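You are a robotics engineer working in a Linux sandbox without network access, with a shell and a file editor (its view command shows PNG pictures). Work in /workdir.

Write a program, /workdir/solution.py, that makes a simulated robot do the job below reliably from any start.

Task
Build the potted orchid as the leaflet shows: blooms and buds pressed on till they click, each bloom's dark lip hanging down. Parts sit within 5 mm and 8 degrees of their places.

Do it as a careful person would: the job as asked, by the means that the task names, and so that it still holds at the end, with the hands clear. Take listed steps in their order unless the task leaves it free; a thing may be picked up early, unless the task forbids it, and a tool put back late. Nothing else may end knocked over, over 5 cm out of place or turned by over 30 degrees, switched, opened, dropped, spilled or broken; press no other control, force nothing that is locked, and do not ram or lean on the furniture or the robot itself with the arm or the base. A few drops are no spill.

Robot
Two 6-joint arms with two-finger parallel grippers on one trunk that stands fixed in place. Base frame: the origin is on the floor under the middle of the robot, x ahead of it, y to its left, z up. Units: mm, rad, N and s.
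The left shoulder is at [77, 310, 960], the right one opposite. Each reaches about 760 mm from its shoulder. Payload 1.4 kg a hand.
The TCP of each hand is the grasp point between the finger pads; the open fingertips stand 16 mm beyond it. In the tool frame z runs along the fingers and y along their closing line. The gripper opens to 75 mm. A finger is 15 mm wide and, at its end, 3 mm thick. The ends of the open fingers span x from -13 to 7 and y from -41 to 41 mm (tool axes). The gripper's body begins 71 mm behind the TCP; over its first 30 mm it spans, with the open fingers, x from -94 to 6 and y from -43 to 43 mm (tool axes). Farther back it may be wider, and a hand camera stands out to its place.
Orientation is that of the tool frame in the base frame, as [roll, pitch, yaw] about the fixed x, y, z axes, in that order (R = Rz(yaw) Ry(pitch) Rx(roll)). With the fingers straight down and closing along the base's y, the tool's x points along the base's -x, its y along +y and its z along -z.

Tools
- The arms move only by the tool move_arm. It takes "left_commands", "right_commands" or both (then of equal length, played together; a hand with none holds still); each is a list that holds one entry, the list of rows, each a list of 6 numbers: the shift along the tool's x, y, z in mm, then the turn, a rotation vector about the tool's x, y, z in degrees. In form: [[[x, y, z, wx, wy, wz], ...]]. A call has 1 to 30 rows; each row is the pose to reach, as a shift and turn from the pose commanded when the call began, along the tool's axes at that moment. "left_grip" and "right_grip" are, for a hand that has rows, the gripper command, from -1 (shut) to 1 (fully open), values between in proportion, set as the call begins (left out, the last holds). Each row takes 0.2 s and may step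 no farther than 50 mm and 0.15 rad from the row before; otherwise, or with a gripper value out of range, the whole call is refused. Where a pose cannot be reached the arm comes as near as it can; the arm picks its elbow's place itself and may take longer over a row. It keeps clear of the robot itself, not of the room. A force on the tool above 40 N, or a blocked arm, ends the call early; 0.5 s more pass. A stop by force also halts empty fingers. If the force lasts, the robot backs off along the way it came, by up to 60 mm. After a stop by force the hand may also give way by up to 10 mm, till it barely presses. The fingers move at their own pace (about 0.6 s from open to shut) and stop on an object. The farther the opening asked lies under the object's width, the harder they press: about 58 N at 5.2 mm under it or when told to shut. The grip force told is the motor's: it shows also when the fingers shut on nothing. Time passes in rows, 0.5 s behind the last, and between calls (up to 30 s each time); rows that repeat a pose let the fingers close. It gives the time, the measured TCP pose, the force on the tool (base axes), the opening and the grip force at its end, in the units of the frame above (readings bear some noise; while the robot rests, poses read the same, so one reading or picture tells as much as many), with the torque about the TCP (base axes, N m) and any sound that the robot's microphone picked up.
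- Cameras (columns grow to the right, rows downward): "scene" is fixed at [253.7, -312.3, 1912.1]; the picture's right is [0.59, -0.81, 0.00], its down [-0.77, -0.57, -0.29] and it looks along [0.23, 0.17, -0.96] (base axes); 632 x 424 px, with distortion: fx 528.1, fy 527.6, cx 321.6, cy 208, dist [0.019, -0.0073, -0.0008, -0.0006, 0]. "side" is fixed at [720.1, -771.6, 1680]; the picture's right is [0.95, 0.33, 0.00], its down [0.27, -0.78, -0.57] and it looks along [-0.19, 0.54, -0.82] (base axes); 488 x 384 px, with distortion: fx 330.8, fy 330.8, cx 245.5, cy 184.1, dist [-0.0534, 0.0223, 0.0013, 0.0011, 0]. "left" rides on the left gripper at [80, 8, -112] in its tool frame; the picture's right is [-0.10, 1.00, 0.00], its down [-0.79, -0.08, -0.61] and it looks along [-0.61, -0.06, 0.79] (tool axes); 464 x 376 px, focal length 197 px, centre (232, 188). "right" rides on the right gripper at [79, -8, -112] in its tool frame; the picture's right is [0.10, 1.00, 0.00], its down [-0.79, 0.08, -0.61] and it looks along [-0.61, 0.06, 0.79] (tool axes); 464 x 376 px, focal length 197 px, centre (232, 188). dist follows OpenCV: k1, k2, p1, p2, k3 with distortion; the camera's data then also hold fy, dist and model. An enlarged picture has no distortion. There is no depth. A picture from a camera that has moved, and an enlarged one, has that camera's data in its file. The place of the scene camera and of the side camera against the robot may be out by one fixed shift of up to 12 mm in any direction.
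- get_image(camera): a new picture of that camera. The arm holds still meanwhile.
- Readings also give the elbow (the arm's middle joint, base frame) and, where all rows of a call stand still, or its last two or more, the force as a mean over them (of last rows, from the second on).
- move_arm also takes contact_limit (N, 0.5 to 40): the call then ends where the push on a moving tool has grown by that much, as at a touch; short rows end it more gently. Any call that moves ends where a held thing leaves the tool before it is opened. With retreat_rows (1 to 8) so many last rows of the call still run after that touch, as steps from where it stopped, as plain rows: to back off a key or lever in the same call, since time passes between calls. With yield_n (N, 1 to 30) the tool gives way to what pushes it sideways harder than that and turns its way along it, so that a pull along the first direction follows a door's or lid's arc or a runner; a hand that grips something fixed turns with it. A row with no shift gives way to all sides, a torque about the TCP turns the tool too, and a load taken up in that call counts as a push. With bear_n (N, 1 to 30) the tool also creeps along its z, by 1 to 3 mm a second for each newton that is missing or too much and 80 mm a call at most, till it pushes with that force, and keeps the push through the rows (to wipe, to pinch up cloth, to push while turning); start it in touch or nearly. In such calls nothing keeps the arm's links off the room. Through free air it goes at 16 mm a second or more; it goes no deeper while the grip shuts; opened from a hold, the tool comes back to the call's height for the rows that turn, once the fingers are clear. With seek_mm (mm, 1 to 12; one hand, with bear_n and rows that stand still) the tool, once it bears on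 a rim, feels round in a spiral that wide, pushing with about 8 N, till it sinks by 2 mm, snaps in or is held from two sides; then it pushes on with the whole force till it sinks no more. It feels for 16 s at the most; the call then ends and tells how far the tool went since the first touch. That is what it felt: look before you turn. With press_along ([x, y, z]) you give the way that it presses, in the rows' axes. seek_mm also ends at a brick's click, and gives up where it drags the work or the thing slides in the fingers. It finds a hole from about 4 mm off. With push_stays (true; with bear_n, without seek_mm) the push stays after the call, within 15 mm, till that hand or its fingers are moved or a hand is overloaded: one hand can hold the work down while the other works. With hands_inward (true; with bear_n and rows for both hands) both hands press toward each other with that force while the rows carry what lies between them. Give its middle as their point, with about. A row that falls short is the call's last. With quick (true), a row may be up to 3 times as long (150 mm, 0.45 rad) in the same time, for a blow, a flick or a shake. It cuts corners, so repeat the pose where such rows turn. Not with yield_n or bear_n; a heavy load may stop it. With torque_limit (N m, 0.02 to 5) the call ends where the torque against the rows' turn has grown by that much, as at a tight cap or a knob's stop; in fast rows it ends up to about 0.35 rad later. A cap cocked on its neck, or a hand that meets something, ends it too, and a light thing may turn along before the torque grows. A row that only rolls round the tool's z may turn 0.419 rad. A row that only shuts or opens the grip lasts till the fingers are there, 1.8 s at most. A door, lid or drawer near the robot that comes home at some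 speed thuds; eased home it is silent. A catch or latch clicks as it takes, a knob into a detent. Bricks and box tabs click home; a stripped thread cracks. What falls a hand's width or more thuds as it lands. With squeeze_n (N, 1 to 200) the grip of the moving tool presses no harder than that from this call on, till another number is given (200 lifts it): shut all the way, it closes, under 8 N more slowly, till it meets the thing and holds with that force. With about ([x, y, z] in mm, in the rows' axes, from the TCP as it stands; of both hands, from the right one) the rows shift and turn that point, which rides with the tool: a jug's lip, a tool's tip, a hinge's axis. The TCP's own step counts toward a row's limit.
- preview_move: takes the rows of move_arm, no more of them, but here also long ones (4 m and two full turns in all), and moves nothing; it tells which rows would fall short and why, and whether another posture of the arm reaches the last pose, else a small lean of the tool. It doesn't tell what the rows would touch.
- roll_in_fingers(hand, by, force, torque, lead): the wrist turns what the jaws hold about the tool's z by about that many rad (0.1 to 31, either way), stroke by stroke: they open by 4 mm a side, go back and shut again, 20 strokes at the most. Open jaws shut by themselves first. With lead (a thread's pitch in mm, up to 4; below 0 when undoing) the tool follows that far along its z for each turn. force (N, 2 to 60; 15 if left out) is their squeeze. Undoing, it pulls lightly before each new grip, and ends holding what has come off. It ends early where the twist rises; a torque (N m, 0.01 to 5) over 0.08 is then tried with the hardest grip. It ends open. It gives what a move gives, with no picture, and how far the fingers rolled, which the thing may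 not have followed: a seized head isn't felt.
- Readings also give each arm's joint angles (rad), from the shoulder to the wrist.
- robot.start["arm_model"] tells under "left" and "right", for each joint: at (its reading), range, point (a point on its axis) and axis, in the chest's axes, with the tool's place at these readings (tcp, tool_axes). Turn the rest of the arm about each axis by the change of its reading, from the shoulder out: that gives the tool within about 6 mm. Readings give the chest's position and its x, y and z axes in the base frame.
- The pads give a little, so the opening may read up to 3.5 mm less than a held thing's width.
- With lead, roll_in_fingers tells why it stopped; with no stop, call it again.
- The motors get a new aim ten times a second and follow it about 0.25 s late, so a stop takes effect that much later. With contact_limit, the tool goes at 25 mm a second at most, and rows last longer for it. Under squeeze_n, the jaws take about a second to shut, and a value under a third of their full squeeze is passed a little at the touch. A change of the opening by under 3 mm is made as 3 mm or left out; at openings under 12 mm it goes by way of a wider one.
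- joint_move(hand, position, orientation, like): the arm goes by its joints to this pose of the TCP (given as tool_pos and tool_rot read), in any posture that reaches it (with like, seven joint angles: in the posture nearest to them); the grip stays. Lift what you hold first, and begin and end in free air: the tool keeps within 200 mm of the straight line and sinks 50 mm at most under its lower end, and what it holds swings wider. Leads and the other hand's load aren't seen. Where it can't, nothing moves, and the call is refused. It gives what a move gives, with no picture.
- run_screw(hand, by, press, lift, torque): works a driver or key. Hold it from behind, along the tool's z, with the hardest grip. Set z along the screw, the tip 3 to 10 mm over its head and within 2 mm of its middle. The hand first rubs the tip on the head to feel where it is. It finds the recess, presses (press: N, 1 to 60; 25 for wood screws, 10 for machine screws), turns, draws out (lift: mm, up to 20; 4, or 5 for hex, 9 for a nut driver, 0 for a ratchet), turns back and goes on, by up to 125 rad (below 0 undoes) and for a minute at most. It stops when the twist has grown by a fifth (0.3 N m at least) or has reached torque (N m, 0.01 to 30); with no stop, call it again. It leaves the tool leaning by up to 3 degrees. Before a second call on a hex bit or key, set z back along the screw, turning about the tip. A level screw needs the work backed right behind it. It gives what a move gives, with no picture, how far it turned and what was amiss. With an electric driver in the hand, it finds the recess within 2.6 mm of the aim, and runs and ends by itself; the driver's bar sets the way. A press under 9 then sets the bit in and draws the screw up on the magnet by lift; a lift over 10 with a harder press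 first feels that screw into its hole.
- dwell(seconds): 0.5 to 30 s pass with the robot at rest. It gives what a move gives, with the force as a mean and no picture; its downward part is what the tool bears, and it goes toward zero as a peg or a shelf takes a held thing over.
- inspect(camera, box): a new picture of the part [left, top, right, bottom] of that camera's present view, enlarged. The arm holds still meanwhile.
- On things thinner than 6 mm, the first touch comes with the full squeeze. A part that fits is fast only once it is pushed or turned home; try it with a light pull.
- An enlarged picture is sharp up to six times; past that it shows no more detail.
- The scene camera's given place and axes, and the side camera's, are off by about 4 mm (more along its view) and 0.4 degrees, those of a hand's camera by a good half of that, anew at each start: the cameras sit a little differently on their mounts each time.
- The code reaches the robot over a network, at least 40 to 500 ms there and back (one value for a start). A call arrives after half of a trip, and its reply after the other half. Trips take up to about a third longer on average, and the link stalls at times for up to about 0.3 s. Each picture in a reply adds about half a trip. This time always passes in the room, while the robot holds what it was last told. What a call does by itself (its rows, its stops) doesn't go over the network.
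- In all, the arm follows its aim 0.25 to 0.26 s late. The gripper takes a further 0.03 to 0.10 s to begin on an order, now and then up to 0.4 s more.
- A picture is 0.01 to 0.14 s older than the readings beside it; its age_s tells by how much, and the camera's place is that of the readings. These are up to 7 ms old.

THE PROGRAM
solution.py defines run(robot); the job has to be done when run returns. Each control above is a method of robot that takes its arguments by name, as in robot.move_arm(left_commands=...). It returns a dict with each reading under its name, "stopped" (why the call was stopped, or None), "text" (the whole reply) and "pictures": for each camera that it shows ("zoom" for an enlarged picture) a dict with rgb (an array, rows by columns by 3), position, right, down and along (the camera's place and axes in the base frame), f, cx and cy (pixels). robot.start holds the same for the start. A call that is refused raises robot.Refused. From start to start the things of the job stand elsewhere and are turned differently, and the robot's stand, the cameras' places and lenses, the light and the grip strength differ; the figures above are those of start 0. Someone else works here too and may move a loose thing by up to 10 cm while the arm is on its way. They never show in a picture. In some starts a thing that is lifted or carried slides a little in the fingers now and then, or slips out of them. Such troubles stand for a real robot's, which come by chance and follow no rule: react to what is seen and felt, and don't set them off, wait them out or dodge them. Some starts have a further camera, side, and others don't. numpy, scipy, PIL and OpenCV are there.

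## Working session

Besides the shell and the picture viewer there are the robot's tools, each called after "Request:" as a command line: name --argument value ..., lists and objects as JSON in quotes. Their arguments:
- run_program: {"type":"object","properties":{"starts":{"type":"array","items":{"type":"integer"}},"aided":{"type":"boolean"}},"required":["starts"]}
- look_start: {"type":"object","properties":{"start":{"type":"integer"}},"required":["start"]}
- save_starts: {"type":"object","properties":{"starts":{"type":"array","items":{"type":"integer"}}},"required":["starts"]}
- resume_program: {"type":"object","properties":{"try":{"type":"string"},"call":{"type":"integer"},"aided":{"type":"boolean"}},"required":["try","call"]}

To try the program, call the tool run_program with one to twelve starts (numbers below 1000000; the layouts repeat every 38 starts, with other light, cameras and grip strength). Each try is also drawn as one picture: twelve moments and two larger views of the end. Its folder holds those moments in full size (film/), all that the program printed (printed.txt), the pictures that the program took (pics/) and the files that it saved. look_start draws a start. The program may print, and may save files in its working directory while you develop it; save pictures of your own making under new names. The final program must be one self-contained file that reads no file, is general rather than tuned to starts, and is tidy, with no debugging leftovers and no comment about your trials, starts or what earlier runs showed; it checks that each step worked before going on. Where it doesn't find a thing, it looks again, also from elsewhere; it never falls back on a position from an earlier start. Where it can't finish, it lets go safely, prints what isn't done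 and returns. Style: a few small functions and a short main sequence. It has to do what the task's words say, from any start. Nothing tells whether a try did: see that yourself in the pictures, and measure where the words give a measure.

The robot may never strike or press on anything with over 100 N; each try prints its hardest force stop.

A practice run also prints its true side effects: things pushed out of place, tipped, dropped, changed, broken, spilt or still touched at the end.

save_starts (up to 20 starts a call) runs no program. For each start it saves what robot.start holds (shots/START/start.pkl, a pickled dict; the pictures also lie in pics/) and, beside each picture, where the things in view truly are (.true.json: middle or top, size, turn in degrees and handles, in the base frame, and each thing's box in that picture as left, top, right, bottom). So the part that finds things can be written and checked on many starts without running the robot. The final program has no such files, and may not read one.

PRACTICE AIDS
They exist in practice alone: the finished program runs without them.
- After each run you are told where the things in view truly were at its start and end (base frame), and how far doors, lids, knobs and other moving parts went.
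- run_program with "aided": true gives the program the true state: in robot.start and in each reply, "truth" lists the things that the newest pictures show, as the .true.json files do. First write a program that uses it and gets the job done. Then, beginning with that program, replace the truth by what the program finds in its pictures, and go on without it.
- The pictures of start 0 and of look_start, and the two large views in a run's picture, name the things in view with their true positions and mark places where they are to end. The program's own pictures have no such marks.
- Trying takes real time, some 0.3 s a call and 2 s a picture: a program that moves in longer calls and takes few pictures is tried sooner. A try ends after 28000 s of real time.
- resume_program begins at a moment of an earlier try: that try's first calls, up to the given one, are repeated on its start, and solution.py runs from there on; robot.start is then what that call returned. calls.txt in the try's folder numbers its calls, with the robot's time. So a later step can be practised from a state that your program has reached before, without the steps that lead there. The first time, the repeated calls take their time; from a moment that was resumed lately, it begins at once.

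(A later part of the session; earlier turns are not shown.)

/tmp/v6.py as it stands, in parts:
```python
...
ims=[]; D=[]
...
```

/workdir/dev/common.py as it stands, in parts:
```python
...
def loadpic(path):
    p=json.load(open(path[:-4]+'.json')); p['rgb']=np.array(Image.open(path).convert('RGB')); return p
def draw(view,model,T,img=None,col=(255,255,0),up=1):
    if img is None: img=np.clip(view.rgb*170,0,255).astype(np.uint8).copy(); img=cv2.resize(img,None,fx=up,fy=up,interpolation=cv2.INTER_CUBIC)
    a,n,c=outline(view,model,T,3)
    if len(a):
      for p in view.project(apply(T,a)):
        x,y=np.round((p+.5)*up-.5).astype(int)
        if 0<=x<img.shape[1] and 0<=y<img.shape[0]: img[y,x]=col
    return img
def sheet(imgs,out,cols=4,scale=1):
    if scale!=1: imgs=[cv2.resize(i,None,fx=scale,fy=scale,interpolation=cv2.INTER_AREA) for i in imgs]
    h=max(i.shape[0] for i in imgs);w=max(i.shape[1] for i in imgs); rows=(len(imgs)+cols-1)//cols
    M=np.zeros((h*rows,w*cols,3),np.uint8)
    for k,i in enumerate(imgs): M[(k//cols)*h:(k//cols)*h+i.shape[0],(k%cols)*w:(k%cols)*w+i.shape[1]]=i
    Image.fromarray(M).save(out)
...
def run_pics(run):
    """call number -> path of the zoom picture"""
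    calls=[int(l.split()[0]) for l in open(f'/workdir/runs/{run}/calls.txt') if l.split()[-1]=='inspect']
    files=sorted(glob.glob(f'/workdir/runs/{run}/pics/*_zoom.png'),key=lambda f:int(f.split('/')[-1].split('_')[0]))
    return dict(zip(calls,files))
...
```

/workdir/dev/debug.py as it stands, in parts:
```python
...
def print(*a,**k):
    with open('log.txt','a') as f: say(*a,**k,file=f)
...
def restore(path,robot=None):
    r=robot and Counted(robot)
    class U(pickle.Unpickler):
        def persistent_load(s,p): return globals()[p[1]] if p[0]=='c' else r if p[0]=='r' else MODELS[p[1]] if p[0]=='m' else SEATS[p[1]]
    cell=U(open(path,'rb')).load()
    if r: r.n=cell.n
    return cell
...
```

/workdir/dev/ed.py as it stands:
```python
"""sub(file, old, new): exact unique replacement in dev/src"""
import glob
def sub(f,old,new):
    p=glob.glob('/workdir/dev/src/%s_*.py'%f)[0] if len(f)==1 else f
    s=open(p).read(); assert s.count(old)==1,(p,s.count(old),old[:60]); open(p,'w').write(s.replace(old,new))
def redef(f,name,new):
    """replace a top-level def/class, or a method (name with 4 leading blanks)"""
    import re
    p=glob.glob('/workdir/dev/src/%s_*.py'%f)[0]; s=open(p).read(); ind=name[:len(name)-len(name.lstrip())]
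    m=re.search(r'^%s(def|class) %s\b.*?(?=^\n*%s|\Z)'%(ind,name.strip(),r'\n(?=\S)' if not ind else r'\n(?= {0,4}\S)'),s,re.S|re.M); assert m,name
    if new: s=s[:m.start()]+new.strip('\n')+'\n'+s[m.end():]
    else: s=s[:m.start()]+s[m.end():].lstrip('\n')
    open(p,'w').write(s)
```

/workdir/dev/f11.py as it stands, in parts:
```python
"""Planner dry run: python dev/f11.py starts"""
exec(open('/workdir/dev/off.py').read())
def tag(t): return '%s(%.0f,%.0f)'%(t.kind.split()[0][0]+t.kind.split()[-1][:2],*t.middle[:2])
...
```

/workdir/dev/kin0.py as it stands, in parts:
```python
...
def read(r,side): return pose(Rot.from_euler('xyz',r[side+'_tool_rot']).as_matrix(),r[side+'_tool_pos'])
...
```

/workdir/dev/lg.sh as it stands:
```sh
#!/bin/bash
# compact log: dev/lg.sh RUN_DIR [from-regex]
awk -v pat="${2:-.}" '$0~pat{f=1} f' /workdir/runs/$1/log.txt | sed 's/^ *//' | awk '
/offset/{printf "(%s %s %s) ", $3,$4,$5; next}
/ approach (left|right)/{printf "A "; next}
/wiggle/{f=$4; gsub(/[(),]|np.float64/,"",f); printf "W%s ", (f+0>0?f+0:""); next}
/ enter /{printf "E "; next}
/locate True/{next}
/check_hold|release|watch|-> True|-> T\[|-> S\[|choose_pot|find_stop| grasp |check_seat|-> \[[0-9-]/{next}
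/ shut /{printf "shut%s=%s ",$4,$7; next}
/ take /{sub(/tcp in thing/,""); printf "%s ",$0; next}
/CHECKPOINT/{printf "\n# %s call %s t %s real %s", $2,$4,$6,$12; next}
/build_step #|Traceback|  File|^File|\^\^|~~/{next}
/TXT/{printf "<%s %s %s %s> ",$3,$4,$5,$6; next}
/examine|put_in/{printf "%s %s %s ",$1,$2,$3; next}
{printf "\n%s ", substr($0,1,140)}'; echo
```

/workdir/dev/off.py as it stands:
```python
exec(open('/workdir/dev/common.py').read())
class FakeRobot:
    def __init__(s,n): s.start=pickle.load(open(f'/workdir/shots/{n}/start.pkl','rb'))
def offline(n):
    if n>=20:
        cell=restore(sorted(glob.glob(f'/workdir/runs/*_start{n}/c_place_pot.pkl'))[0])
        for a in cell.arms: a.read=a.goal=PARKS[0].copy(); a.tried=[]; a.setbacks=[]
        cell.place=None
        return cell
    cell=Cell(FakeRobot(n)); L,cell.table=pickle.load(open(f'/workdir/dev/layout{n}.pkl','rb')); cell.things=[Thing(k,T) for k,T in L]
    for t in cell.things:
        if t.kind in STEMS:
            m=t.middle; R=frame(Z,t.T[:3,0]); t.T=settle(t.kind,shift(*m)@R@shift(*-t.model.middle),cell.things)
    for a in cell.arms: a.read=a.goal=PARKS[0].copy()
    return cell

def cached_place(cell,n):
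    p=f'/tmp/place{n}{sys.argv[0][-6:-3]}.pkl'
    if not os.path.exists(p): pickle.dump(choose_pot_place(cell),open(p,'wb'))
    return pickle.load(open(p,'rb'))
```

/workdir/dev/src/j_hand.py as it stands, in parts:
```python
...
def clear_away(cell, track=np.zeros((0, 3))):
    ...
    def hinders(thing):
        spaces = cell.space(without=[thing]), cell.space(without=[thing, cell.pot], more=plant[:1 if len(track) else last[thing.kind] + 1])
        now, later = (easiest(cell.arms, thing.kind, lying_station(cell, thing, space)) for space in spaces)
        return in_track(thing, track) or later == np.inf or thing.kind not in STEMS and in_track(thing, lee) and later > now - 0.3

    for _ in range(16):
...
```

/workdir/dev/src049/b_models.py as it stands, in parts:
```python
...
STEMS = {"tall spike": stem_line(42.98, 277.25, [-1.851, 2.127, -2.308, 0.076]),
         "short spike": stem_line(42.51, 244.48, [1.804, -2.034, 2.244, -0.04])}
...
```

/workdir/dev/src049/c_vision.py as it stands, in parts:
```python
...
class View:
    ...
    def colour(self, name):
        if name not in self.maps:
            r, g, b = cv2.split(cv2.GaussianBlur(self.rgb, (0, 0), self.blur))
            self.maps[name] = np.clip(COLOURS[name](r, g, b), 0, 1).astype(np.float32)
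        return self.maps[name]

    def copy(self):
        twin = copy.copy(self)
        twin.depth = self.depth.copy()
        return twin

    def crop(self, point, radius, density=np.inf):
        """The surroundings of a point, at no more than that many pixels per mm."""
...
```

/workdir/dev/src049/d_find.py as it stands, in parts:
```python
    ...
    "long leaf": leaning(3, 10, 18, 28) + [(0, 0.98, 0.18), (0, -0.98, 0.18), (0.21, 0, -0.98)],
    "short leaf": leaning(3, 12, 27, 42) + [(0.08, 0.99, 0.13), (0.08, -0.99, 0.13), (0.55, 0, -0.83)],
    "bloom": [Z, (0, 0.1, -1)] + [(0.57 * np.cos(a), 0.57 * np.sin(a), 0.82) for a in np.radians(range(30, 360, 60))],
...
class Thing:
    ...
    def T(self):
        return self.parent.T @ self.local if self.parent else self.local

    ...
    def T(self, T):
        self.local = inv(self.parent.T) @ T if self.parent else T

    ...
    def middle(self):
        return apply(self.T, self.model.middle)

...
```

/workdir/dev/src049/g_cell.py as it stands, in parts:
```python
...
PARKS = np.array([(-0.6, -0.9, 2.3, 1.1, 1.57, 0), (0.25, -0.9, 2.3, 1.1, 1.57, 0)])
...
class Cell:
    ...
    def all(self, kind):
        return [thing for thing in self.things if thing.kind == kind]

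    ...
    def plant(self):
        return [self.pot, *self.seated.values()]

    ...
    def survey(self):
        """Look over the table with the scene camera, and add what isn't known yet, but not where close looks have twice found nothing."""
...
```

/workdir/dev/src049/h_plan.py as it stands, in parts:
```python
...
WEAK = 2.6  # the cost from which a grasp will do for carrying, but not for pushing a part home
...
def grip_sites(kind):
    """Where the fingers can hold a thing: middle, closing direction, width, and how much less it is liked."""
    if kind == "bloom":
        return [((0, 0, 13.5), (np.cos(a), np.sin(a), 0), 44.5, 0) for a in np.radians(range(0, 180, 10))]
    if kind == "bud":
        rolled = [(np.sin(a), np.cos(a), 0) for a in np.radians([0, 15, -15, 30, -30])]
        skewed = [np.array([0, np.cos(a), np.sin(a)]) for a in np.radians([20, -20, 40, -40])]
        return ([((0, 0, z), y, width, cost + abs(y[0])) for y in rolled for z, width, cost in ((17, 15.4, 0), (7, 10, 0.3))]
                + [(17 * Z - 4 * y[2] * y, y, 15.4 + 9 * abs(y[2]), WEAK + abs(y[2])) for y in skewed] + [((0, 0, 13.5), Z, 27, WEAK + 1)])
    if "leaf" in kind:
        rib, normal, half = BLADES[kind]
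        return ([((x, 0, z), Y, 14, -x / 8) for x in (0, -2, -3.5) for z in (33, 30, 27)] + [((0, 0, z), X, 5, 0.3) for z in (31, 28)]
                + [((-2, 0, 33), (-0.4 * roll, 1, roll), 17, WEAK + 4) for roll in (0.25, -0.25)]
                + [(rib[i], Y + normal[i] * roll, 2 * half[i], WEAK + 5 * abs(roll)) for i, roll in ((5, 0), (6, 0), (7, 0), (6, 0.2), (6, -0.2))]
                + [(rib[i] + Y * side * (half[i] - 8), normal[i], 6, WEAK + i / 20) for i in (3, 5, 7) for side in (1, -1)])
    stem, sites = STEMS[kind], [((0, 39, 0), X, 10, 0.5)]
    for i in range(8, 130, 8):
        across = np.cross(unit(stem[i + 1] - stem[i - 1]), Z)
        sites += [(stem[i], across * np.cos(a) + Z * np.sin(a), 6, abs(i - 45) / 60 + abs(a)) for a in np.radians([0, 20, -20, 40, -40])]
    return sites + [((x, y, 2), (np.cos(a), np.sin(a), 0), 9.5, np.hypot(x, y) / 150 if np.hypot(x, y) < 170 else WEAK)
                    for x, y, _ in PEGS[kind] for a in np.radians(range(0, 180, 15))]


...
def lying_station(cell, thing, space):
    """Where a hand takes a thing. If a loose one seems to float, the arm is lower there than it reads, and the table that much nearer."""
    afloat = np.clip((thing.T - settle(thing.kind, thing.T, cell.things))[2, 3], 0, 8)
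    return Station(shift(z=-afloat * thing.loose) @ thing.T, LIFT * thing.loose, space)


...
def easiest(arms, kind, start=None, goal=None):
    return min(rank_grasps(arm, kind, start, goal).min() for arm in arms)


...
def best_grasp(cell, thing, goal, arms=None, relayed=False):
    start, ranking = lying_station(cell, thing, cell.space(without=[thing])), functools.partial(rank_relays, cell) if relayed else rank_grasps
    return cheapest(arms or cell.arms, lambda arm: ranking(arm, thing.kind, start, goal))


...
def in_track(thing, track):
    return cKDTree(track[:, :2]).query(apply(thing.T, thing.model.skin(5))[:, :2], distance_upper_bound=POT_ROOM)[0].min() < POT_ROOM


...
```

```bash
cd /workdir && export OMP_NUM_THREADS=1 OPENBLAS_NUM_THREADS=1; cat > /tmp/e2.py <<'EOF'
import sys; sys.path.insert(0,'/workdir/dev')
from ed import *
sub('d','(0.08, -0.99, 0.13), (0.55, 0, -0.83)]','(0.08, -0.99, 0.13), (0.55, 0, -0.83), (0.23, 0, -0.97)]')
sub('h','''normal[i], 6, WEAK + i / 20)''','''normal[i], 6, WEAK + 0.3 + i / 20)''')
sub('h','''                + [((-2, 0, 33), (-0.4''','''                + [((0, 0, 10), Y, 14, WEAK + 0.3), ((0, 0, 10), X, 5, WEAK + 0.3)]
                + [((-2, 0, 33), (-0.4''')
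sub('j','''        spaces = cell.space(without=[thing]), cell.space(without=[thing, cell.pot], more=plant[:1 if len(track) else last[thing.kind] + 1])
        now, later = (easiest(cell.arms, thing.kind, lying_station(cell, thing, space)) for space in spaces)
        return in_track(thing, track) or later == np.inf or thing.kind not in STEMS and in_track(thing, lee) and later > now - 0.3
''','''        if in_track(thing, track):
            return True
        space = cell.space(without=[thing, cell.pot], more=plant[:1 if len(track) else last[thing.kind] + 1])
        later = easiest(cell.arms, thing.kind, lying_station(cell, thing, space))
        return later == np.inf or thing.kind not in STEMS and in_track(thing, lee) and later > best_grasp(cell, thing, None)[0] - 0.3
''')
EOF
python /tmp/e2.py; cat /tmp/f11_35.txt; time (ONLY=leaf timeout 500 python dev/f11.py 36 33);  cat /tmp/f11_35.txt
```

```text
 START 36 [579. 106.] [492. -35.] [sle(421,-62) r0.1>493,-381] [bbl(532,-43) l0.7>420,490] [sle(657,-50) r1.3>534,-409] | |  0:r1.7 1:r1.3 2:r1.0 3:r0.8 time 101
 START 33 [663. -96.] [ 540. -105.] [lle(483,-82) r2.1>533,-448] | |  0:r0.6 1:r0.7 2:r0.7 3:[sle(383,17) r2.1>495,-467] r1.0 time 170
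 START 35 [544. -48.] [460. -75.] [lle(357,-110) r1.8>460,-473] [bbl(437,-40) l0.5>503,313] [sle(455,-163) r1.2>513,-350] [sle(532,104) l1.4>463,251] [bbl(637,52) l0.9>465,368] | |  0:r1.1 1:[lle(374,67) r2.6>443,-421] r0.1 2:l1.5 3:r0.2 4:l1.4 5:l4.5 6:l0.5 7:l1.0 8:l0.8 9:r0.5 10:l1.4 11:l0.4 12:r2.7{a84} 13:[bbl(454,139) l0.1>494,355] l2.3 14:[bbl(332,-230) l0.7>433,417] l1.6 15:[bbl(358,-325) r0.5>352,157] l0.2 16:[bbl(268,-367) r0.5>373,135] l0.5 17:[bbl(401,-562) r0.6>386,176] l0.0 18:r0.9 time 249
real	4m31.133s
user	4m27.679s
sys	0m0.613s
```

```bash
cd /workdir && export OMP_NUM_THREADS=1 OPENBLAS_NUM_THREADS=1; (python dev/smoke.py 2>&1 | tail -5) & python dev/smoke.py 1 2>&1 | tail -12; wait; dev/build.sh states hook; rm -rf dev/src050; cp -r dev/src dev/src050; grep -n "LIMIT" dev/hook.py | head; sed -n '/^def work_in/,/^def ease_off/p' dev/src/j_hand.py | head -28
```

```text
unused local close_views marks
unused local watch obstacles
unused local choose_variant base
unused local choose_variant space
undefined set() unused {'leaf_model', 'spike_model', 'run'}
unused local clear_grasps space
unused local other_guesses outward
unused local close_views marks
unused local watch obstacles
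unused local choose_variant base
unused local choose_variant space
undefined set() unused {'spike_model', 'leaf_model', 'run'}
1 True
5 True
6 True
11 True
12 True
69:    say('done',len(CELL[0].done),'troubles',LIMIT['seen'],'calls',R[0].n,'t',R[0].last['t'],'pics',R[0].pics,'cpu',round(time.process_time()),'real',round(time.time()-T00))
72:LIMIT=dict(troubles=30,real=7500,seen=0)
75:    LIMIT['seen']+=1
76:    if LIMIT['seen']>LIMIT['troubles']: checkpoint(cell,'c_end'); raise RuntimeError('too many troubles')
80:    if time.time()-T00>LIMIT['real']: checkpoint(cell,'c_end'); raise RuntimeError('time')
def work_in(cell, arms, seat, variant, tip_will_do=False):
    """Work the held part into its seat by short pushes, looking after each. Where it catches, aim off against its drift."""
    arm, thing, base, firm = arms[0], arms[0].held, cell.one(seat.base), seat.base == "pot"
    last, stuck, pushes, misses, hindered, hover, drift, drawn_from = np.inf, 0, 0, 0, 0, 5 if firm else 2, np.zeros(3), None
    for _ in range(36):
        across, along, degrees = seat.offset(thing, base)
        stuck, last, inside_by = stuck + 1 if along > last - 0.7 else 0, along, seat.depth - along
        caught, true = across < 4 + firm and inside_by > 3.5 + 2 * firm, degrees < 4.5 + stuck
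        if caught and (along < seat.slack and (true or seat.kind == "bud") or stuck > 2 and inside_by > 15 * firm):
            return
        if tip_will_do and pushes > 1 and across < 1 and inside_by > 1.6 and true:
            return
        way, goal, to_tool = base.T[:3, 2], trial_pose(base, variant, misses), inv(thing.local)
        aside = np.cross(way, np.cross(thing.T[:3, 3] - goal[:3, 3], way))
        astray, clung_at, drawn_from = np.linalg.norm(aside), drawn_from if inside_by > 2 else None, None
        if clung_at is not None:
            arm.straight(clung_at, 2.5)
            if across < 4.5 + firm or hindered > 1:
                return sight_held(cell, arms, seat)
            arm.straight(shift(*8 * aside / astray - 8 * hindered * arm.T[:3, 2]) @ arm.aim, 2.5)
            hindered += 1
        elif caught:
            goal, sunk = between(thing.T, goal, 5 / max(degrees, 5)), variant[2, :3] * inside_by / 2
            goal = shift(*apply(thing.T, sunk) - apply(goal, sunk) - way * min(along + 1 + 2 * firm, 14)) @ goal
            arm.wiggle(off_the_table(cell, arm, goal @ to_tool, inside_by), -way, 1.2, min(3.0 * stuck + 2, 12) * firm)
        elif pushes < (5 if firm and inside_by > 1.5 else 3) and inside_by > -4 - hover and astray < (3 if pushes else 1.5 + 0.5 * firm) and degrees < 4 + pushes:
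            step = 4.5 + (0 if firm else 1.5 * pushes) - min(inside_by, 0)
            force = min(4.0 * pushes, 12) if firm and inside_by > -0.7 else 0
```

Request:
run_program --starts '[37,73,74,68]'

```text
start 37: the program ran to its end; ended at 3900 s after 1928 calls; force stops 0; side effects: none; picture: runs/050_start37/film.png
truly, at the start (base frame, mm): orchid pot middle [665.0, -68.0, 779.0], turned -168.0 degrees; long orchid leaf middle [532.0, -90.0, 750.0], turned 0.0 degrees; long orchid leaf middle [495.0, 9.0, 762.0], turned 164.0 degrees; short orchid leaf middle [369.0, -12.0, 749.0], turned 94.0 degrees; short orchid leaf middle [389.0, -171.0, 753.0], turned 123.0 degrees; tall flower spike middle [623.0, 249.0, 759.0], turned -41.0 degrees; short flower spike middle [667.0, -454.0, 760.0], turned -141.0 degrees; orchid bloom middle [428.0, 125.0, 757.0], turned 27.0 degrees; orchid bloom middle [515.0, 128.0, 757.0], turned -54.0 degrees; orchid bloom middle [440.0, 201.0, 757.0], turned -109.0 degrees; orchid bloom middle [494.0, 484.0, 749.0], turned 63.0 degrees; orchid bloom middle [389.0, 302.0, 749.0], turned -62.0 degrees; orchid bloom middle [512.0, 276.0, 757.0], turned -134.0 degrees; orchid bud middle [371.0, 391.0, 747.0], turned 156.0 degrees; orchid bloom middle [423.0, -234.0, 757.0], turned -90.0 degrees; orchid bloom middle [599.0, -184.0, 749.0], turned -116.0 degrees
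truly, at the end (base frame, mm): orchid pot middle [538.0, -109.0, 779.0], turned -100.0 degrees; long orchid leaf middle [522.0, -198.0, 818.0], turned -100.0 degrees; long orchid leaf middle [553.0, -19.0, 818.0], turned 80.0 degrees; short orchid leaf middle [602.0, -120.0, 819.0], turned -10.0 degrees; short orchid leaf middle [474.0, -98.0, 819.0], turned 170.0 degrees; tall flower spike middle [549.0, -5.0, 897.0], turned -100.0 degrees; short flower spike middle [517.0, -202.0, 882.0], turned -100.0 degrees; orchid bloom middle [546.0, 48.0, 1012.0], turned -100.0 degrees; orchid bloom middle [515.0, -163.0, 889.0], turned -100.0 degrees; orchid bloom middle [536.0, -19.0, 936.0], turned -100.0 degrees; orchid bloom middle [531.0, -53.0, 893.0], turned -100.0 degrees; orchid bloom middle [534.0, -22.0, 990.0], turned -100.0 degrees; orchid bloom middle [543.0, 23.0, 962.0], turned -100.0 degrees; orchid bud middle [490.0, -280.0, 964.0], turned 80.0 degrees; orchid bloom middle [378.0, -245.0, 757.0], turned -78.0 degrees; orchid bloom middle [527.0, -73.0, 943.0], turned -100.0 degrees
done 18 troubles 20 calls 1928 t 3899.6 pics 860 cpu 746 real 4776

start 73: the program ran to its end; ended at 2919 s after 1285 calls; force stops 0; side effects: none; picture: runs/050_start73/film.png
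truly, at the start (base frame, mm): orchid pot middle [538.0, -50.0, 779.0], turned -90.0 degrees; long orchid leaf middle [345.0, -112.0, 750.0], turned 11.0 degrees; long orchid leaf middle [366.0, 65.0, 770.0], turned 2.0 degrees; short orchid leaf middle [525.0, 104.0, 749.0], turned -28.0 degrees; short orchid leaf middle [447.0, -166.0, 749.0], turned 5.0 degrees; tall flower spike middle [612.0, 355.0, 759.0], turned 19.0 degrees; short flower spike middle [516.0, -349.0, 759.0], turned -146.0 degrees; orchid bloom middle [299.0, 133.0, 757.0], turned -95.0 degrees; orchid bloom middle [414.0, 433.0, 749.0], turned 165.0 degrees; orchid bloom middle [388.0, 222.0, 757.0], turned 125.0 degrees; orchid bloom middle [447.0, 139.0, 749.0], turned 162.0 degrees; orchid bloom middle [400.0, 359.0, 757.0], turned 111.0 degrees; orchid bloom middle [632.0, 51.0, 749.0], turned 88.0 degrees; orchid bud middle [305.0, 332.0, 755.0], turned -102.0 degrees; orchid bloom middle [323.0, -234.0, 757.0], turned -90.0 degrees; orchid bloom middle [430.0, -42.0, 749.0], turned 40.0 degrees
truly, at the end (base frame, mm): orchid pot middle [484.0, -75.0, 779.0], turned -105.0 degrees; long orchid leaf middle [507.0, 13.0, 818.0], turned 75.0 degrees; long orchid leaf middle [462.0, -163.0, 818.0], turned -105.0 degrees; short orchid leaf middle [547.0, -91.0, 819.0], turned -15.0 degrees; short orchid leaf middle [422.0, -59.0, 819.0], turned 165.0 degrees; tall flower spike middle [504.0, 28.0, 897.0], turned -105.0 degrees; short flower spike middle [456.0, -166.0, 882.0], turned -105.0 degrees; orchid bloom middle [500.0, 56.0, 962.0], turned -104.0 degrees; orchid bloom middle [476.0, -38.0, 943.0], turned -105.0 degrees; orchid bloom middle [456.0, -127.0, 889.0], turned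 -105.0 degrees; orchid bloom middle [505.0, 80.0, 1012.0], turned -105.0 degrees; orchid bloom middle [482.0, -19.0, 893.0], turned -105.0 degrees; orchid bloom middle [488.0, 12.0, 990.0], turned -105.0 degrees; orchid bud middle [511.0, 119.0, 984.0], turned 76.0 degrees; orchid bloom middle [461.0, -110.0, 941.0], turned -105.0 degrees; orchid bloom middle [490.0, 14.0, 936.0], turned -104.0 degrees
done 19 troubles 3 calls 1285 t 2918.8 pics 457 cpu 468 real 3686

start 74: the program ran to its end; ended at 3059 s after 1374 calls; force stops 0; side effects: none; picture: runs/050_start74/film.png
truly, at the start (base frame, mm): orchid pot middle [571.0, 111.0, 779.0], turned -19.0 degrees; long orchid leaf middle [371.0, 51.0, 760.0], turned -11.0 degrees; long orchid leaf middle [368.0, 133.0, 750.0], turned 175.0 degrees; short orchid leaf middle [649.0, -46.0, 749.0], turned 7.0 degrees; short orchid leaf middle [412.0, -59.0, 762.0], turned -170.0 degrees; tall flower spike middle [573.0, 349.0, 759.0], turned -41.0 degrees; short flower spike middle [583.0, -231.0, 759.0], turned -132.0 degrees; orchid bloom middle [395.0, 217.0, 757.0], turned -82.0 degrees; orchid bloom middle [524.0, -38.0, 749.0], turned 166.0 degrees; orchid bloom middle [353.0, 428.0, 757.0], turned 70.0 degrees; orchid bloom middle [458.0, 300.0, 757.0], turned -32.0 degrees; orchid bloom middle [374.0, 363.0, 757.0], turned -72.0 degrees; orchid bloom middle [447.0, 373.0, 757.0], turned -127.0 degrees; orchid bud middle [406.0, 558.0, 747.0], turned -144.0 degrees; orchid bloom middle [391.0, -195.0, 757.0], turned -86.0 degrees; orchid bloom middle [464.0, -191.0, 757.0], turned -51.0 degrees
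truly, at the end (base frame, mm): orchid pot middle [474.0, -34.0, 779.0], turned -94.0 degrees; long orchid leaf middle [468.0, -125.0, 818.0], turned -94.0 degrees; long orchid leaf middle [481.0, 56.0, 818.0], turned 86.0 degrees; short orchid leaf middle [539.0, -39.0, 819.0], turned -4.0 degrees; short orchid leaf middle [410.0, -30.0, 819.0], turned 176.0 degrees; tall flower spike middle [475.0, 70.0, 897.0], turned -94.0 degrees; short flower spike middle [464.0, -129.0, 882.0], turned -94.0 degrees; orchid bloom middle [464.0, 54.0, 936.0], turned -94.0 degrees; orchid bloom middle [460.0, 0.0, 943.0], turned -94.0 degrees; orchid bloom middle [467.0, 122.0, 1012.0], turned -94.0 degrees; orchid bloom middle [466.0, 98.0, 962.0], turned -94.0 degrees; orchid bloom middle [462.0, 21.0, 893.0], turned -94.0 degrees; orchid bloom middle [462.0, 52.0, 990.0], turned -94.0 degrees; orchid bud middle [467.0, 161.0, 984.0], turned 87.0 degrees; orchid bloom middle [452.0, -172.0, 946.0], turned -94.0 degrees; orchid bloom middle [455.0, -126.0, 929.0], turned -94.0 degrees
done 19 troubles 2 calls 1374 t 3058.9 pics 463 cpu 455 real 3807

start 68: the program ran to its end; ended at 3117 s after 1393 calls; force stops 0; side effects: none; picture: runs/050_start68/film.png
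truly, at the start (base frame, mm): orchid pot middle [678.0, 0.0, 779.0], turned 93.0 degrees; long orchid leaf middle [532.0, 15.0, 770.0], turned 4.0 degrees; long orchid leaf middle [523.0, 151.0, 770.0], turned 4.0 degrees; short orchid leaf middle [508.0, 82.0, 770.0], turned 4.0 degrees; short orchid leaf middle [516.0, -54.0, 770.0], turned 4.0 degrees; tall flower spike middle [751.0, 348.0, 759.0], turned -37.0 degrees; short flower spike middle [676.0, -268.0, 759.0], turned -135.0 degrees; orchid bloom middle [406.0, 217.0, 749.0], turned -99.0 degrees; orchid bloom middle [548.0, 226.0, 757.0], turned -56.0 degrees; orchid bloom middle [500.0, 552.0, 749.0], turned -150.0 degrees; orchid bloom middle [549.0, 300.0, 757.0], turned -41.0 degrees; orchid bloom middle [442.0, 403.0, 749.0], turned 104.0 degrees; orchid bloom middle [551.0, 374.0, 757.0], turned -136.0 degrees; orchid bud middle [428.0, 478.0, 747.0], turned 135.0 degrees; orchid bloom middle [474.0, -123.0, 757.0], turned -94.0 degrees; orchid bloom middle [548.0, -128.0, 757.0], turned -59.0 degrees
truly, at the end (base frame, mm): orchid pot middle [552.0, -48.0, 779.0], turned 92.0 degrees; long orchid leaf middle [547.0, 42.0, 818.0], turned 92.0 degrees; long orchid leaf middle [559.0, -424.0, 750.0], turned -110.0 degrees; short orchid leaf middle [616.0, -46.0, 819.0], turned 2.0 degrees; short orchid leaf middle [487.0, -51.0, 819.0], turned -178.0 degrees; tall flower spike middle [751.0, 348.0, 759.0], turned -37.0 degrees; short flower spike middle [550.0, -144.0, 882.0], turned -88.0 degrees; orchid bloom middle [541.0, -188.0, 946.0], turned -88.0 degrees; orchid bloom middle [547.0, 225.0, 757.0], turned -56.0 degrees; orchid bloom middle [500.0, 552.0, 749.0], turned -150.0 degrees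; orchid bloom middle [539.0, -148.0, 982.0], turned -88.0 degrees; orchid bloom middle [537.0, -89.0, 941.0], turned -88.0 degrees; orchid bloom middle [550.0, 373.0, 757.0], turned -136.0 degrees; orchid bud middle [538.0, -226.0, 964.0], turned 92.0 degrees; orchid bloom middle [540.0, -142.0, 928.0], turned -88.0 degrees; orchid bloom middle [539.0, -106.0, 889.0], turned -88.0 degrees
ep, seat)
    ~~~~~~~^^^^^^^^^^^^^^^^^^^^^^^^
  File "solution.py", line 3029, in attempt
    return _attempt2(cell,step,*details,**k)
  File "solution.py", line 3012, in attempt
    return _attempt(cell,step,*details,**k)
  File "solution.py", line 2854, in attempt
    free_hands(cell)
    ~~~~~~~~~~^^^^^^
  File "solution.py", line 3024, in free_hands
    if LIMIT['seen']>LIMIT['troubles']: checkpoint(cell,'c_end'); raise RuntimeError('too many troubles')
                                                                  ^^^^^^^^^^^^^^^^^^^^^^^^^^^^^^^^^^^^^^^
RuntimeError: too many troubles

done 10 troubles 31 calls 1393 t 3116.5 pics 670 cpu 590 real 3689
```

```bash
cd /workdir; for s in 37 68 73 74; do echo == $s; grep -n "TROUBLE\|TXT" runs/050_start$s/log.txt | grep -v snap | cut -c1-130 | awk '{k=$3" "$4" "$5" "$6" "$7" "$8" "$9; if(k!=last) print; last=k}'; done
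```

```text
== 37
80:  [161|439] TROUBLE the fingertips missed the pot's slots
103: [211|528] TROUBLE a long leaf isn't where it was
192:  [353|820] TROUBLE the fingers missed a long leaf
794:  [1050|2307] TROUBLE a bloom isn't where it was
1006:  [1381|3050] TROUBLE no bloom is left on the table
1026:  [1543|3356] TROUBLE no bloom has turned up
== 68
84:    [134|386] TROUBLE a place is beyond the right arm's reach
153:  [232|663] TROUBLE the fingertips missed the pot's slots
302:  [449|1120] TROUBLE the long leaf doesn't go in
350: [508|1251] TROUBLE no grasp takes a long leaf to its place
477: [670|1522] TROUBLE no hand gets hold of a tall spike
738:   [1000|2262] TROUBLE no hand gets to pinch the bloom
998: [1230|2821] TROUBLE no grasp takes a long leaf to its place
1042: [1301|2912] TROUBLE no hand gets hold of a tall spike
== 73
316:  [420|942] TROUBLE the tall spike isn't seen at its seat
645:  [801] TXT stopped in row 9 (right hand): the held thing left the tool; the commanded pose is now the measured one
646:   [802|1806] TROUBLE the right arm fell short: stopped in row 9 (right hand): the held thing left the tool; the commanded pos
650:  [804|1813] TROUBLE a short spike isn't in the hand
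== 74
76:  [145] TXT left hand out of reach, approached as far as the arm can: row 1 (row 1: the arm can't take that pose from this post
77:  [146|391] TROUBLE the left arm fell short: out of reach
```

```bash
cd /workdir && dev/lg.sh 050_start37 | cut -c1-330 | awk '/call 10[0-4][0-9] /{f=1} f' | head -24; sed -n 785,800p runs/050_start37/log.txt | cut -c1-200; sed -n 985,1008p runs/050_start37/log.txt | cut -c1-200
```

```text
# c_build_step13 call 1000 t 2167 real 2802[1000|2167] examine left A E shut20=42.7 [1010|2190] take left bloom  [-2.7  1.9 18.8] z [ 0.15 -0.13 -0.98] y [-0.64 -0.77 -0.  ] tilt 12 
[1010|2190] lift left [1015|2216] put_in left (3.1 29.3 0.8deg) A (0.5 10.7 0.5deg) W (0.4 6.9 3.0deg) W (0.4 2.3 0.7deg) 
[1028|2238] pinch #13 bloom bloom@[ 514 -156  893] 0 (0.4 2.3 0.7deg) A E <heard: snap  > shut34=26.7 
[1040|2272] -> [right] cpu 1.6 (0.1 -1.0 1.3deg) 
# c_build_step14 call 1044 t 2277 real 2942
[1044|2276] move_aside bloom@[ 399 -207  750] S[463. 267. 748.] [1044|2276] examine left 
[1050|2307] locate False bloom 0.01 [-0.  0.  0. -0.  0.  0.] 
[1050|2307] find_stray bloom [] 
[1050|2307] TROUBLE a bloom isn't where it was 
build_step: a bloom isn't where it was 
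[1050|2307] free_hands 
[1052|2319] search 
[1072|2330] move_aside bloom@[ 404 -282  750] S[498. 285. 748.] [1072|2330] examine left 
[1076|2354] locate False bloom 0.04 [0. 0. 0. 0. 0. 0.] 
[1076|2354] find_stray bloom [] 
[1076|2354] TROUBLE a bloom isn't where it was 
build_step: a bloom isn't where it was 
[1076|2354] free_hands 
[1079|2371] search 
[1099|2382] move_aside bloom@[ 404 -316  751] S[492. 174. 748.] [1099|2382] examine right A E shut20=42.2 [1109|2411] take right bloom  [-4.3 -1.6 20.2] z [ 0.51  0.63 -0.59] y [-0.77  0.64  0.01] tilt 19 
[1109|2411] lift right 
[1111|2413] lay_down right T[492. 174. 748.] E [1120|2435] examine left A E shut20=41.8 [1132|2465] take left bloom  [-0.2  1.1 20. ] z [ 0.06  0.07 -1.  ] y [-0.77  0.64  0.  ] tilt 5 
[1132|2465] lift left [1136|2480] put_in left (2.5 29.6 1.1deg) A (0.6 10.6 0.6deg) W (0.3 7.3 1.0deg) W (0.4 1.7 0.3deg) 
[1148|2498] pinch #14 bloom bloom@[ 517 -140  942] 0 (0.4 1.7 0.3deg) 
  [1044|2276] -> [-1.0,1.3] cpu 0.1
CHECKPOINT c_build_step14 call 1044 t 2277 pics 372 cpu 472 real 2942
[1044|2276] build_step #14 bloom
 [1044|2276] find_stopover bloom@[ 399 -207  750] S[ 523. -141.  943.]
  [1044|2276] -> [1.1,S[463. 267. 748.]] cpu 9.5
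 [1044|2276] move_aside bloom@[ 399 -207  750] S[463. 267. 748.]
  [1044|2276] examine left bloom@[ 399 -207  750] T[ 397. -204.  760.]
   [1050|2307] locate False bloom 0.01 [-0.  0.  0. -0.  0.  0.]
   [1050|2307] find_stray bloom []
  [1050|2307] TROUBLE a bloom isn't where it was
build_step: a bloom isn't where it was
[1050|2307] free_hands
[1052|2319] search
[1072|2330] build_step #14 bloom
 [1072|2330] find_stopover bloom@[ 404 -282  750] S[ 523. -141.  943.]
  [1072|2330] -> [2.0,S[498. 285. 748.]] cpu 5.8
  [1313|2877]    offset 0.5 5.9 0.6deg [-0.4 -0.1  5.9 -0.2 -0.2  0.5]
  [1314|2882] wiggle left (0,) miss [0.1 1.6 0.8] 1.1deg F [-5.4, 10.2, 2.0]
  [1316|2882] locate True short spike 0.88 [-0.1  0.1  0.1 -0.6  0.4  0.3] bloom 0.84 [-0.2 -0.1  0.2 -0.1  0.   0. ]
  [1316|2882]    offset 0.5 2.9 0.6deg [-0.5  0.   2.9  0.4  0.1  0.4]
  [1316|2882] pinch #16 bloom bloom@[ 504 -195  985] 0
   [1316|2882]    offset 0.5 2.9 0.6deg [-0.5  0.   2.9  0.4  0.1  0.4]
   [1320|2895] locate False short spike 0.23 [-0.4  1.1 -1.1 -0.2 -0.7  0.3] bloom 0.56 [-1.5  1.6 -1.5  0.7  0.2 -0.3]
   [1321|2899] approach right  miss [-0.5 -1.3  0.5] 0.3deg F [8.7, -5.1, -0.3]
   [1322|2901] enter right  miss [0.5 0.5 0.4] 0.2deg F [9.2, -4.6, 0.4]
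  [1323] TXT heard: snap
   [1324|2907] shut right 34 N width 25.3
   [1326|2910] -> [right] cpu 2.0
  [1326|2910] release left short spike@[ 516 -195  886]
 [1329|2915] check_seat [left] #16 bloom
  [1330|2915] locate True short spike 0.90 [ 0.2  1.8  0.1  0.8 -1.  -0.2] bloom 0.82 [ 0.7  1.3  4.6  0.4 -0.7 -0. ]
  [1330|2915]    offset 0.2 0.4 0.5deg [ 0.1 -0.2  0.4 -0.3  0.3  0.1]
  [1330|2915] -> [0.4,0.5] cpu 0.1
CHECKPOINT c_build_step17 call 1330 t 2915 pics 479 cpu 587 real 3707
[1330|2915] build_step #17 bloom
 [1330|2915] sweep bloom
  [1344|2966] find_stray bloom []
  [1381|3050] TROUBLE no bloom is left on the table
build_step: no bloom is left on the table
[1381|3050] free_hands
```

View /workdir/runs/050_start37/film.png

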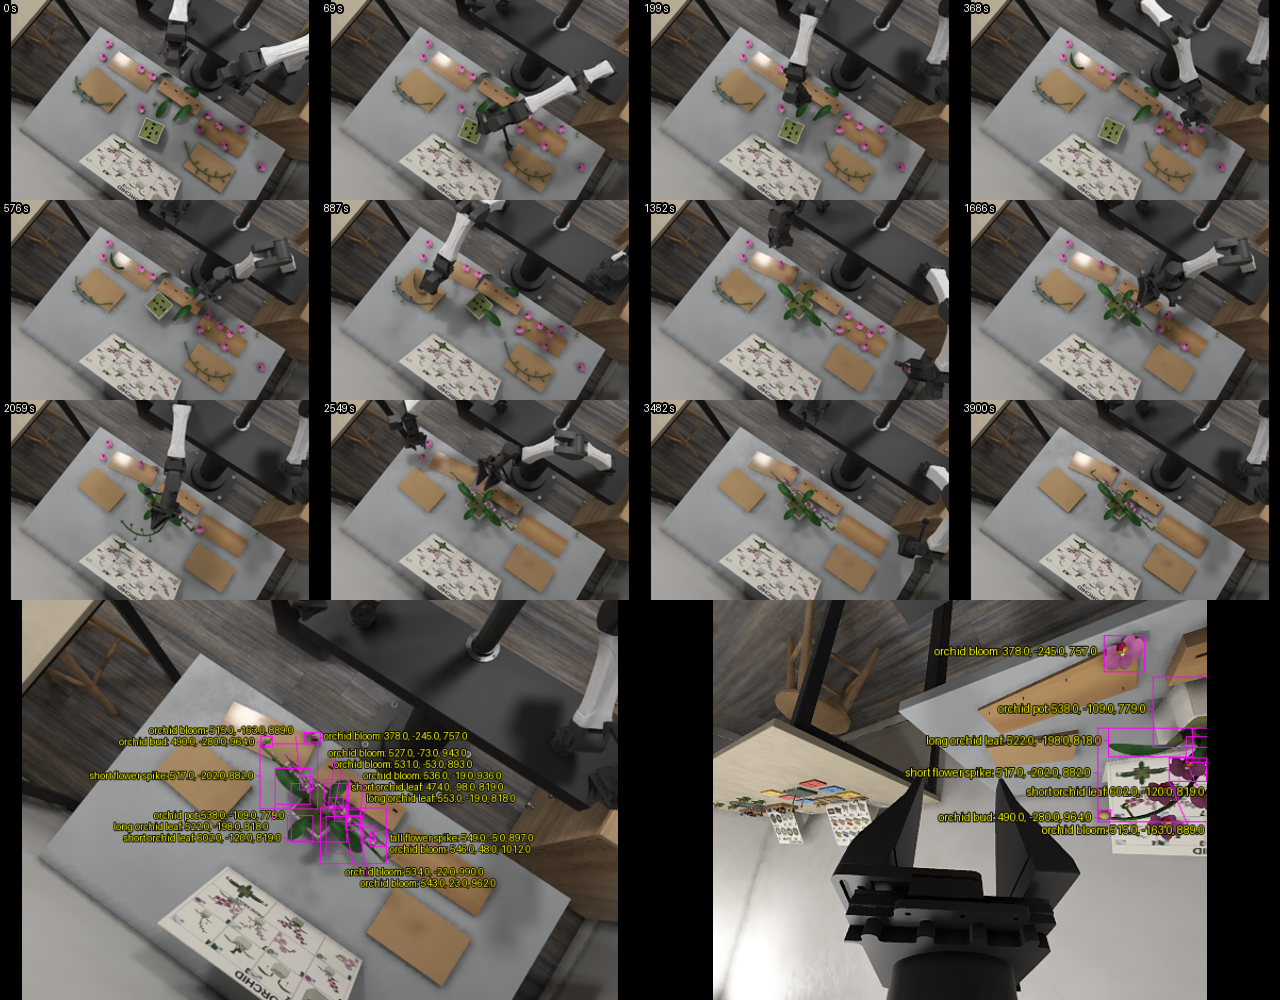

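```bash
cd /workdir && export OMP_NUM_THREADS=1 OPENBLAS_NUM_THREADS=1; sed -n '/^def run_pics/,/^class/p' dev/common.py; cat > dev/f52.py <<'EOF'
exec(open('/workdir/dev/common.py').read())
run='050_start37'
for k in 0,5,13,14,15,17:
    cell=restore(f'runs/{run}/c_build_step{k:02d}.pkl')
    print(k,[(t.kind,t.middle.round().tolist()) for t in cell.things if (t.loose and t.middle[1]<-100) or t.kind=='board'],len(cell.all('bloom')),[(t.kind,t.middle.round().tolist()) for t in cell.missed],cell.table.tolist())
EOF
python dev/f52.py; sed -n 1382,1406p runs/050_start37/calls.txt | cut -c1-60 | xargs; dev/lg.sh 050_start37 | cut -c1-260 | head -36 | tail -30
```

```text
def run_pics(run):
    """call number -> path of the zoom picture"""
    calls=[int(l.split()[0]) for l in open(f'/workdir/runs/{run}/calls.txt') if l.split()[-1]=='inspect']
    files=sorted(glob.glob(f'/workdir/runs/{run}/pics/*_zoom.png'),key=lambda f:int(f.split('/')[-1].split('_')[0]))
    return dict(zip(calls,files))
class Replay:
0 [('board', [476.0, 242.0, 744.0]), ('board', [463.0, -334.0, 744.0]), ('bloom', [427.0, -226.0, 758.0]), ('bloom', [427.0, -299.0, 758.0]), ('bloom', [491.0, -510.0, 750.0]), ('bloom', [406.0, -532.0, 751.0]), ('short spike', [669.0, -444.0, 759.0]), ('short leaf', [393.0, -163.0, 753.0]), ('long leaf', [456.0, -429.0, 761.0])] 11 [] [[351.9429117239366, -632.0101021158896], [1031.9429117239365, 547.9898978841104]]
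5 [('board', [476.0, 242.0, 744.0]), ('board', [463.0, -334.0, 744.0]), ('bloom', [399.0, -207.0, 750.0]), ('bloom', [404.0, -282.0, 750.0]), ('bloom', [491.0, -510.0, 750.0]), ('bloom', [409.0, -533.0, 751.0]), ('short spike', [669.0, -444.0, 759.0])] 11 [('long leaf', [456.0, -429.0, 761.0])] [[351.9429117239366, -632.0101021158896], [1031.9429117239365, 547.9898978841104]]
13 [('board', [472.0, 246.0, 744.0]), ('board', [463.0, -334.0, 744.0]), ('bloom', [399.0, -207.0, 750.0]), ('bloom', [404.0, -282.0, 750.0]), ('bloom', [491.0, -510.0, 750.0]), ('bloom', [409.0, -533.0, 751.0])] 11 [('long leaf', [456.0, -429.0, 761.0])] [[351.9429117239366, -632.0101021158896], [1031.9429117239365, 547.9898978841104]]
14 [('board', [472.0, 246.0, 744.0]), ('board', [463.0, -334.0, 744.0]), ('bloom', [399.0, -207.0, 750.0]), ('bloom', [404.0, -282.0, 750.0]), ('bloom', [491.0, -510.0, 750.0]), ('bloom', [409.0, -533.0, 751.0])] 11 [('long leaf', [456.0, -429.0, 761.0])] [[351.9429117239366, -632.0101021158896], [1031.9429117239365, 547.9898978841104]]
15 [('board', [472.0, 246.0, 744.0]), ('board', [463.0, -334.0, 744.0]), ('bloom', [491.0, -510.0, 750.0]), ('bloom', [406.0, -532.0, 751.0])] 10 [('long leaf', [456.0, -429.0, 761.0]), ('bloom', [399.0, -207.0, 750.0]), ('bloom', [404.0, -282.0, 750.0])] [[351.9429117239366, -632.0101021158896], [1031.9429117239365, 547.9898978841104]]
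17 [('board', [472.0, 246.0, 744.0]), ('board', [463.0, -334.0, 744.0])] 10 [('long leaf', [456.0, -429.0, 761.0]), ('bloom', [399.0, -207.0, 750.0]), ('bloom', [404.0, -282.0, 750.0])] [[351.9429117239366, -632.0101021158896], [1031.9429117239365, 547.9898978841104]]
1382 3057.6 s move_arm 1383 3063.9 s move_arm 1384 3064.1 s inspect 1385 3064.3 s inspect 1386 3064.5 s inspect 1387 3064.8 s inspect 1388 3065.0 s inspect 1389 3065.2 s inspect 1390 3065.4 s inspect 1391 3065.7 s inspect 1392 3065.9 s inspect 1393 3070.8 s move_arm 1394 3074.2 s move_arm 1395 3074.4 s inspect 1396 3074.6 s inspect 1397 3074.8 s inspect 1398 3075.1 s inspect 1399 3075.3 s inspect 1400 3075.5 s inspect 1401 3075.7 s inspect 1402 3076.0 s inspect 1403 3076.2 s inspect 1404 3085.6 s move_arm 1405 3085.8 s inspect 1406 3089.7 s move_arm
[62|163] place_pot 
[62|163] clear_away 
[62|163] move_aside long leaf@[533 -82 759] S[ 479. -367.  740.] [62|163] examine right A E shut35=12.9 [74|217] take right long leaf  [-9.1  0.5 44. ] z [ 0.67  0.01 -0.74] y [-0.01  1.    0.  ] tilt 24 
[74|217] lift right 
[75|220] comes_along right rack@[435 -43 754] 
[76|220] -> False cpu 0.1 
[77|220] lay_down right T[ 479. -367.  740.] E 
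[85|236] move_aside bud@[ 536 -135  747] S[497. 177. 753.] [85|236] examine right A E shut25=14.5 [96|278] take right bud  [ 9.9  0.4 22.4] z [-0.67  0.01 -0.75] y [0.   1.   0.01] tilt 38 
[96|278] lift right 
[98|281] lay_down right T[497. 177. 753.] E 
[104|295] move_aside bloom@[ 600 -175  750] S[441. 270. 748.] [104|295] examine right A E shut20=41.7 [114|329] take right bloom  [ 7.8  0.4 21.8] z [-0.81  0.   -0.59] y [-0. -1.  0.] tilt 54 
[114|329] lift right 
[116|332] lay_down right T[441. 270. 748.] E 
[122|346] drag_pot A A E shut40=50.0 
[143|408] drag_pot A A E shut40=0.0 
[161|439] TROUBLE the fingertips missed the pot's slots 
place_pot: the fingertips missed the pot's slots 
[161|439] free_hands 
[163|447] search 
[183|463] place_pot 
[183|463] clear_away 
[183|463] drag_pot A A E shut40=50.0 
# c_clear_away call 207 t 514 real 726
[207|514] clear_away 
# c_build_step00 call 207 t 514 real 731[207|514] examine right 
[211|528] locate False long leaf 0.01 [-0.  0.  0.  0.  0.  0.] 
[211|528] find_stray long leaf [] 
[211|528] TROUBLE a long leaf isn't where it was 
build_step: a long leaf isn't where it was 
[211|528] free_hands 
```

```bash
cd /workdir && export OMP_NUM_THREADS=1 OPENBLAS_NUM_THREADS=1; cat > dev/f52.py <<'EOF'
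exec(open('/workdir/dev/common.py').read())
run='050_start37'
cell=restore(f'runs/{run}/c_build_step17.pkl'); pics=run_pics(run)
class Rb:
    n=1384
    def inspect(s,camera,box): s.n+=1; return dict(pictures=dict(zoom=loadpic(pics[s.n-1])))
cell.robot=Rb()
for a in cell.arms: a.read=PARKS[0].copy()
_rec=recognise; ims=[]
def recognise(view,kinds,point,reach,things):
    r=_rec(view,kinds,point,reach,things); print(kinds,point.round(),round(r[0],2),r[1] and r[1].middle.round(), r[1] and r[1].T[2,:3])
    part=view.crop(point,70,3); im=np.clip(part.rgb*170,0,255).astype(np.uint8).copy(); ims.append(im.copy()); im[part.hidden]//=2
    if r[1]: draw(part,r[1].model,r[1].T,im)
    ims.append(im); ims.append(np.repeat(np.uint8(part.colour('petal')*255)[...,None],3,2))
    return r
cell.survey()
print(len(ims))
if ims: sheet(ims[:9],'/tmp/a.png',3,0.8)
EOF
python dev/f52.py
```

```text
['bloom'] [ 378. -237.  755.] 0.31 [ 383. -238.  751.] [-0.01 -0.57  0.82]
3
```

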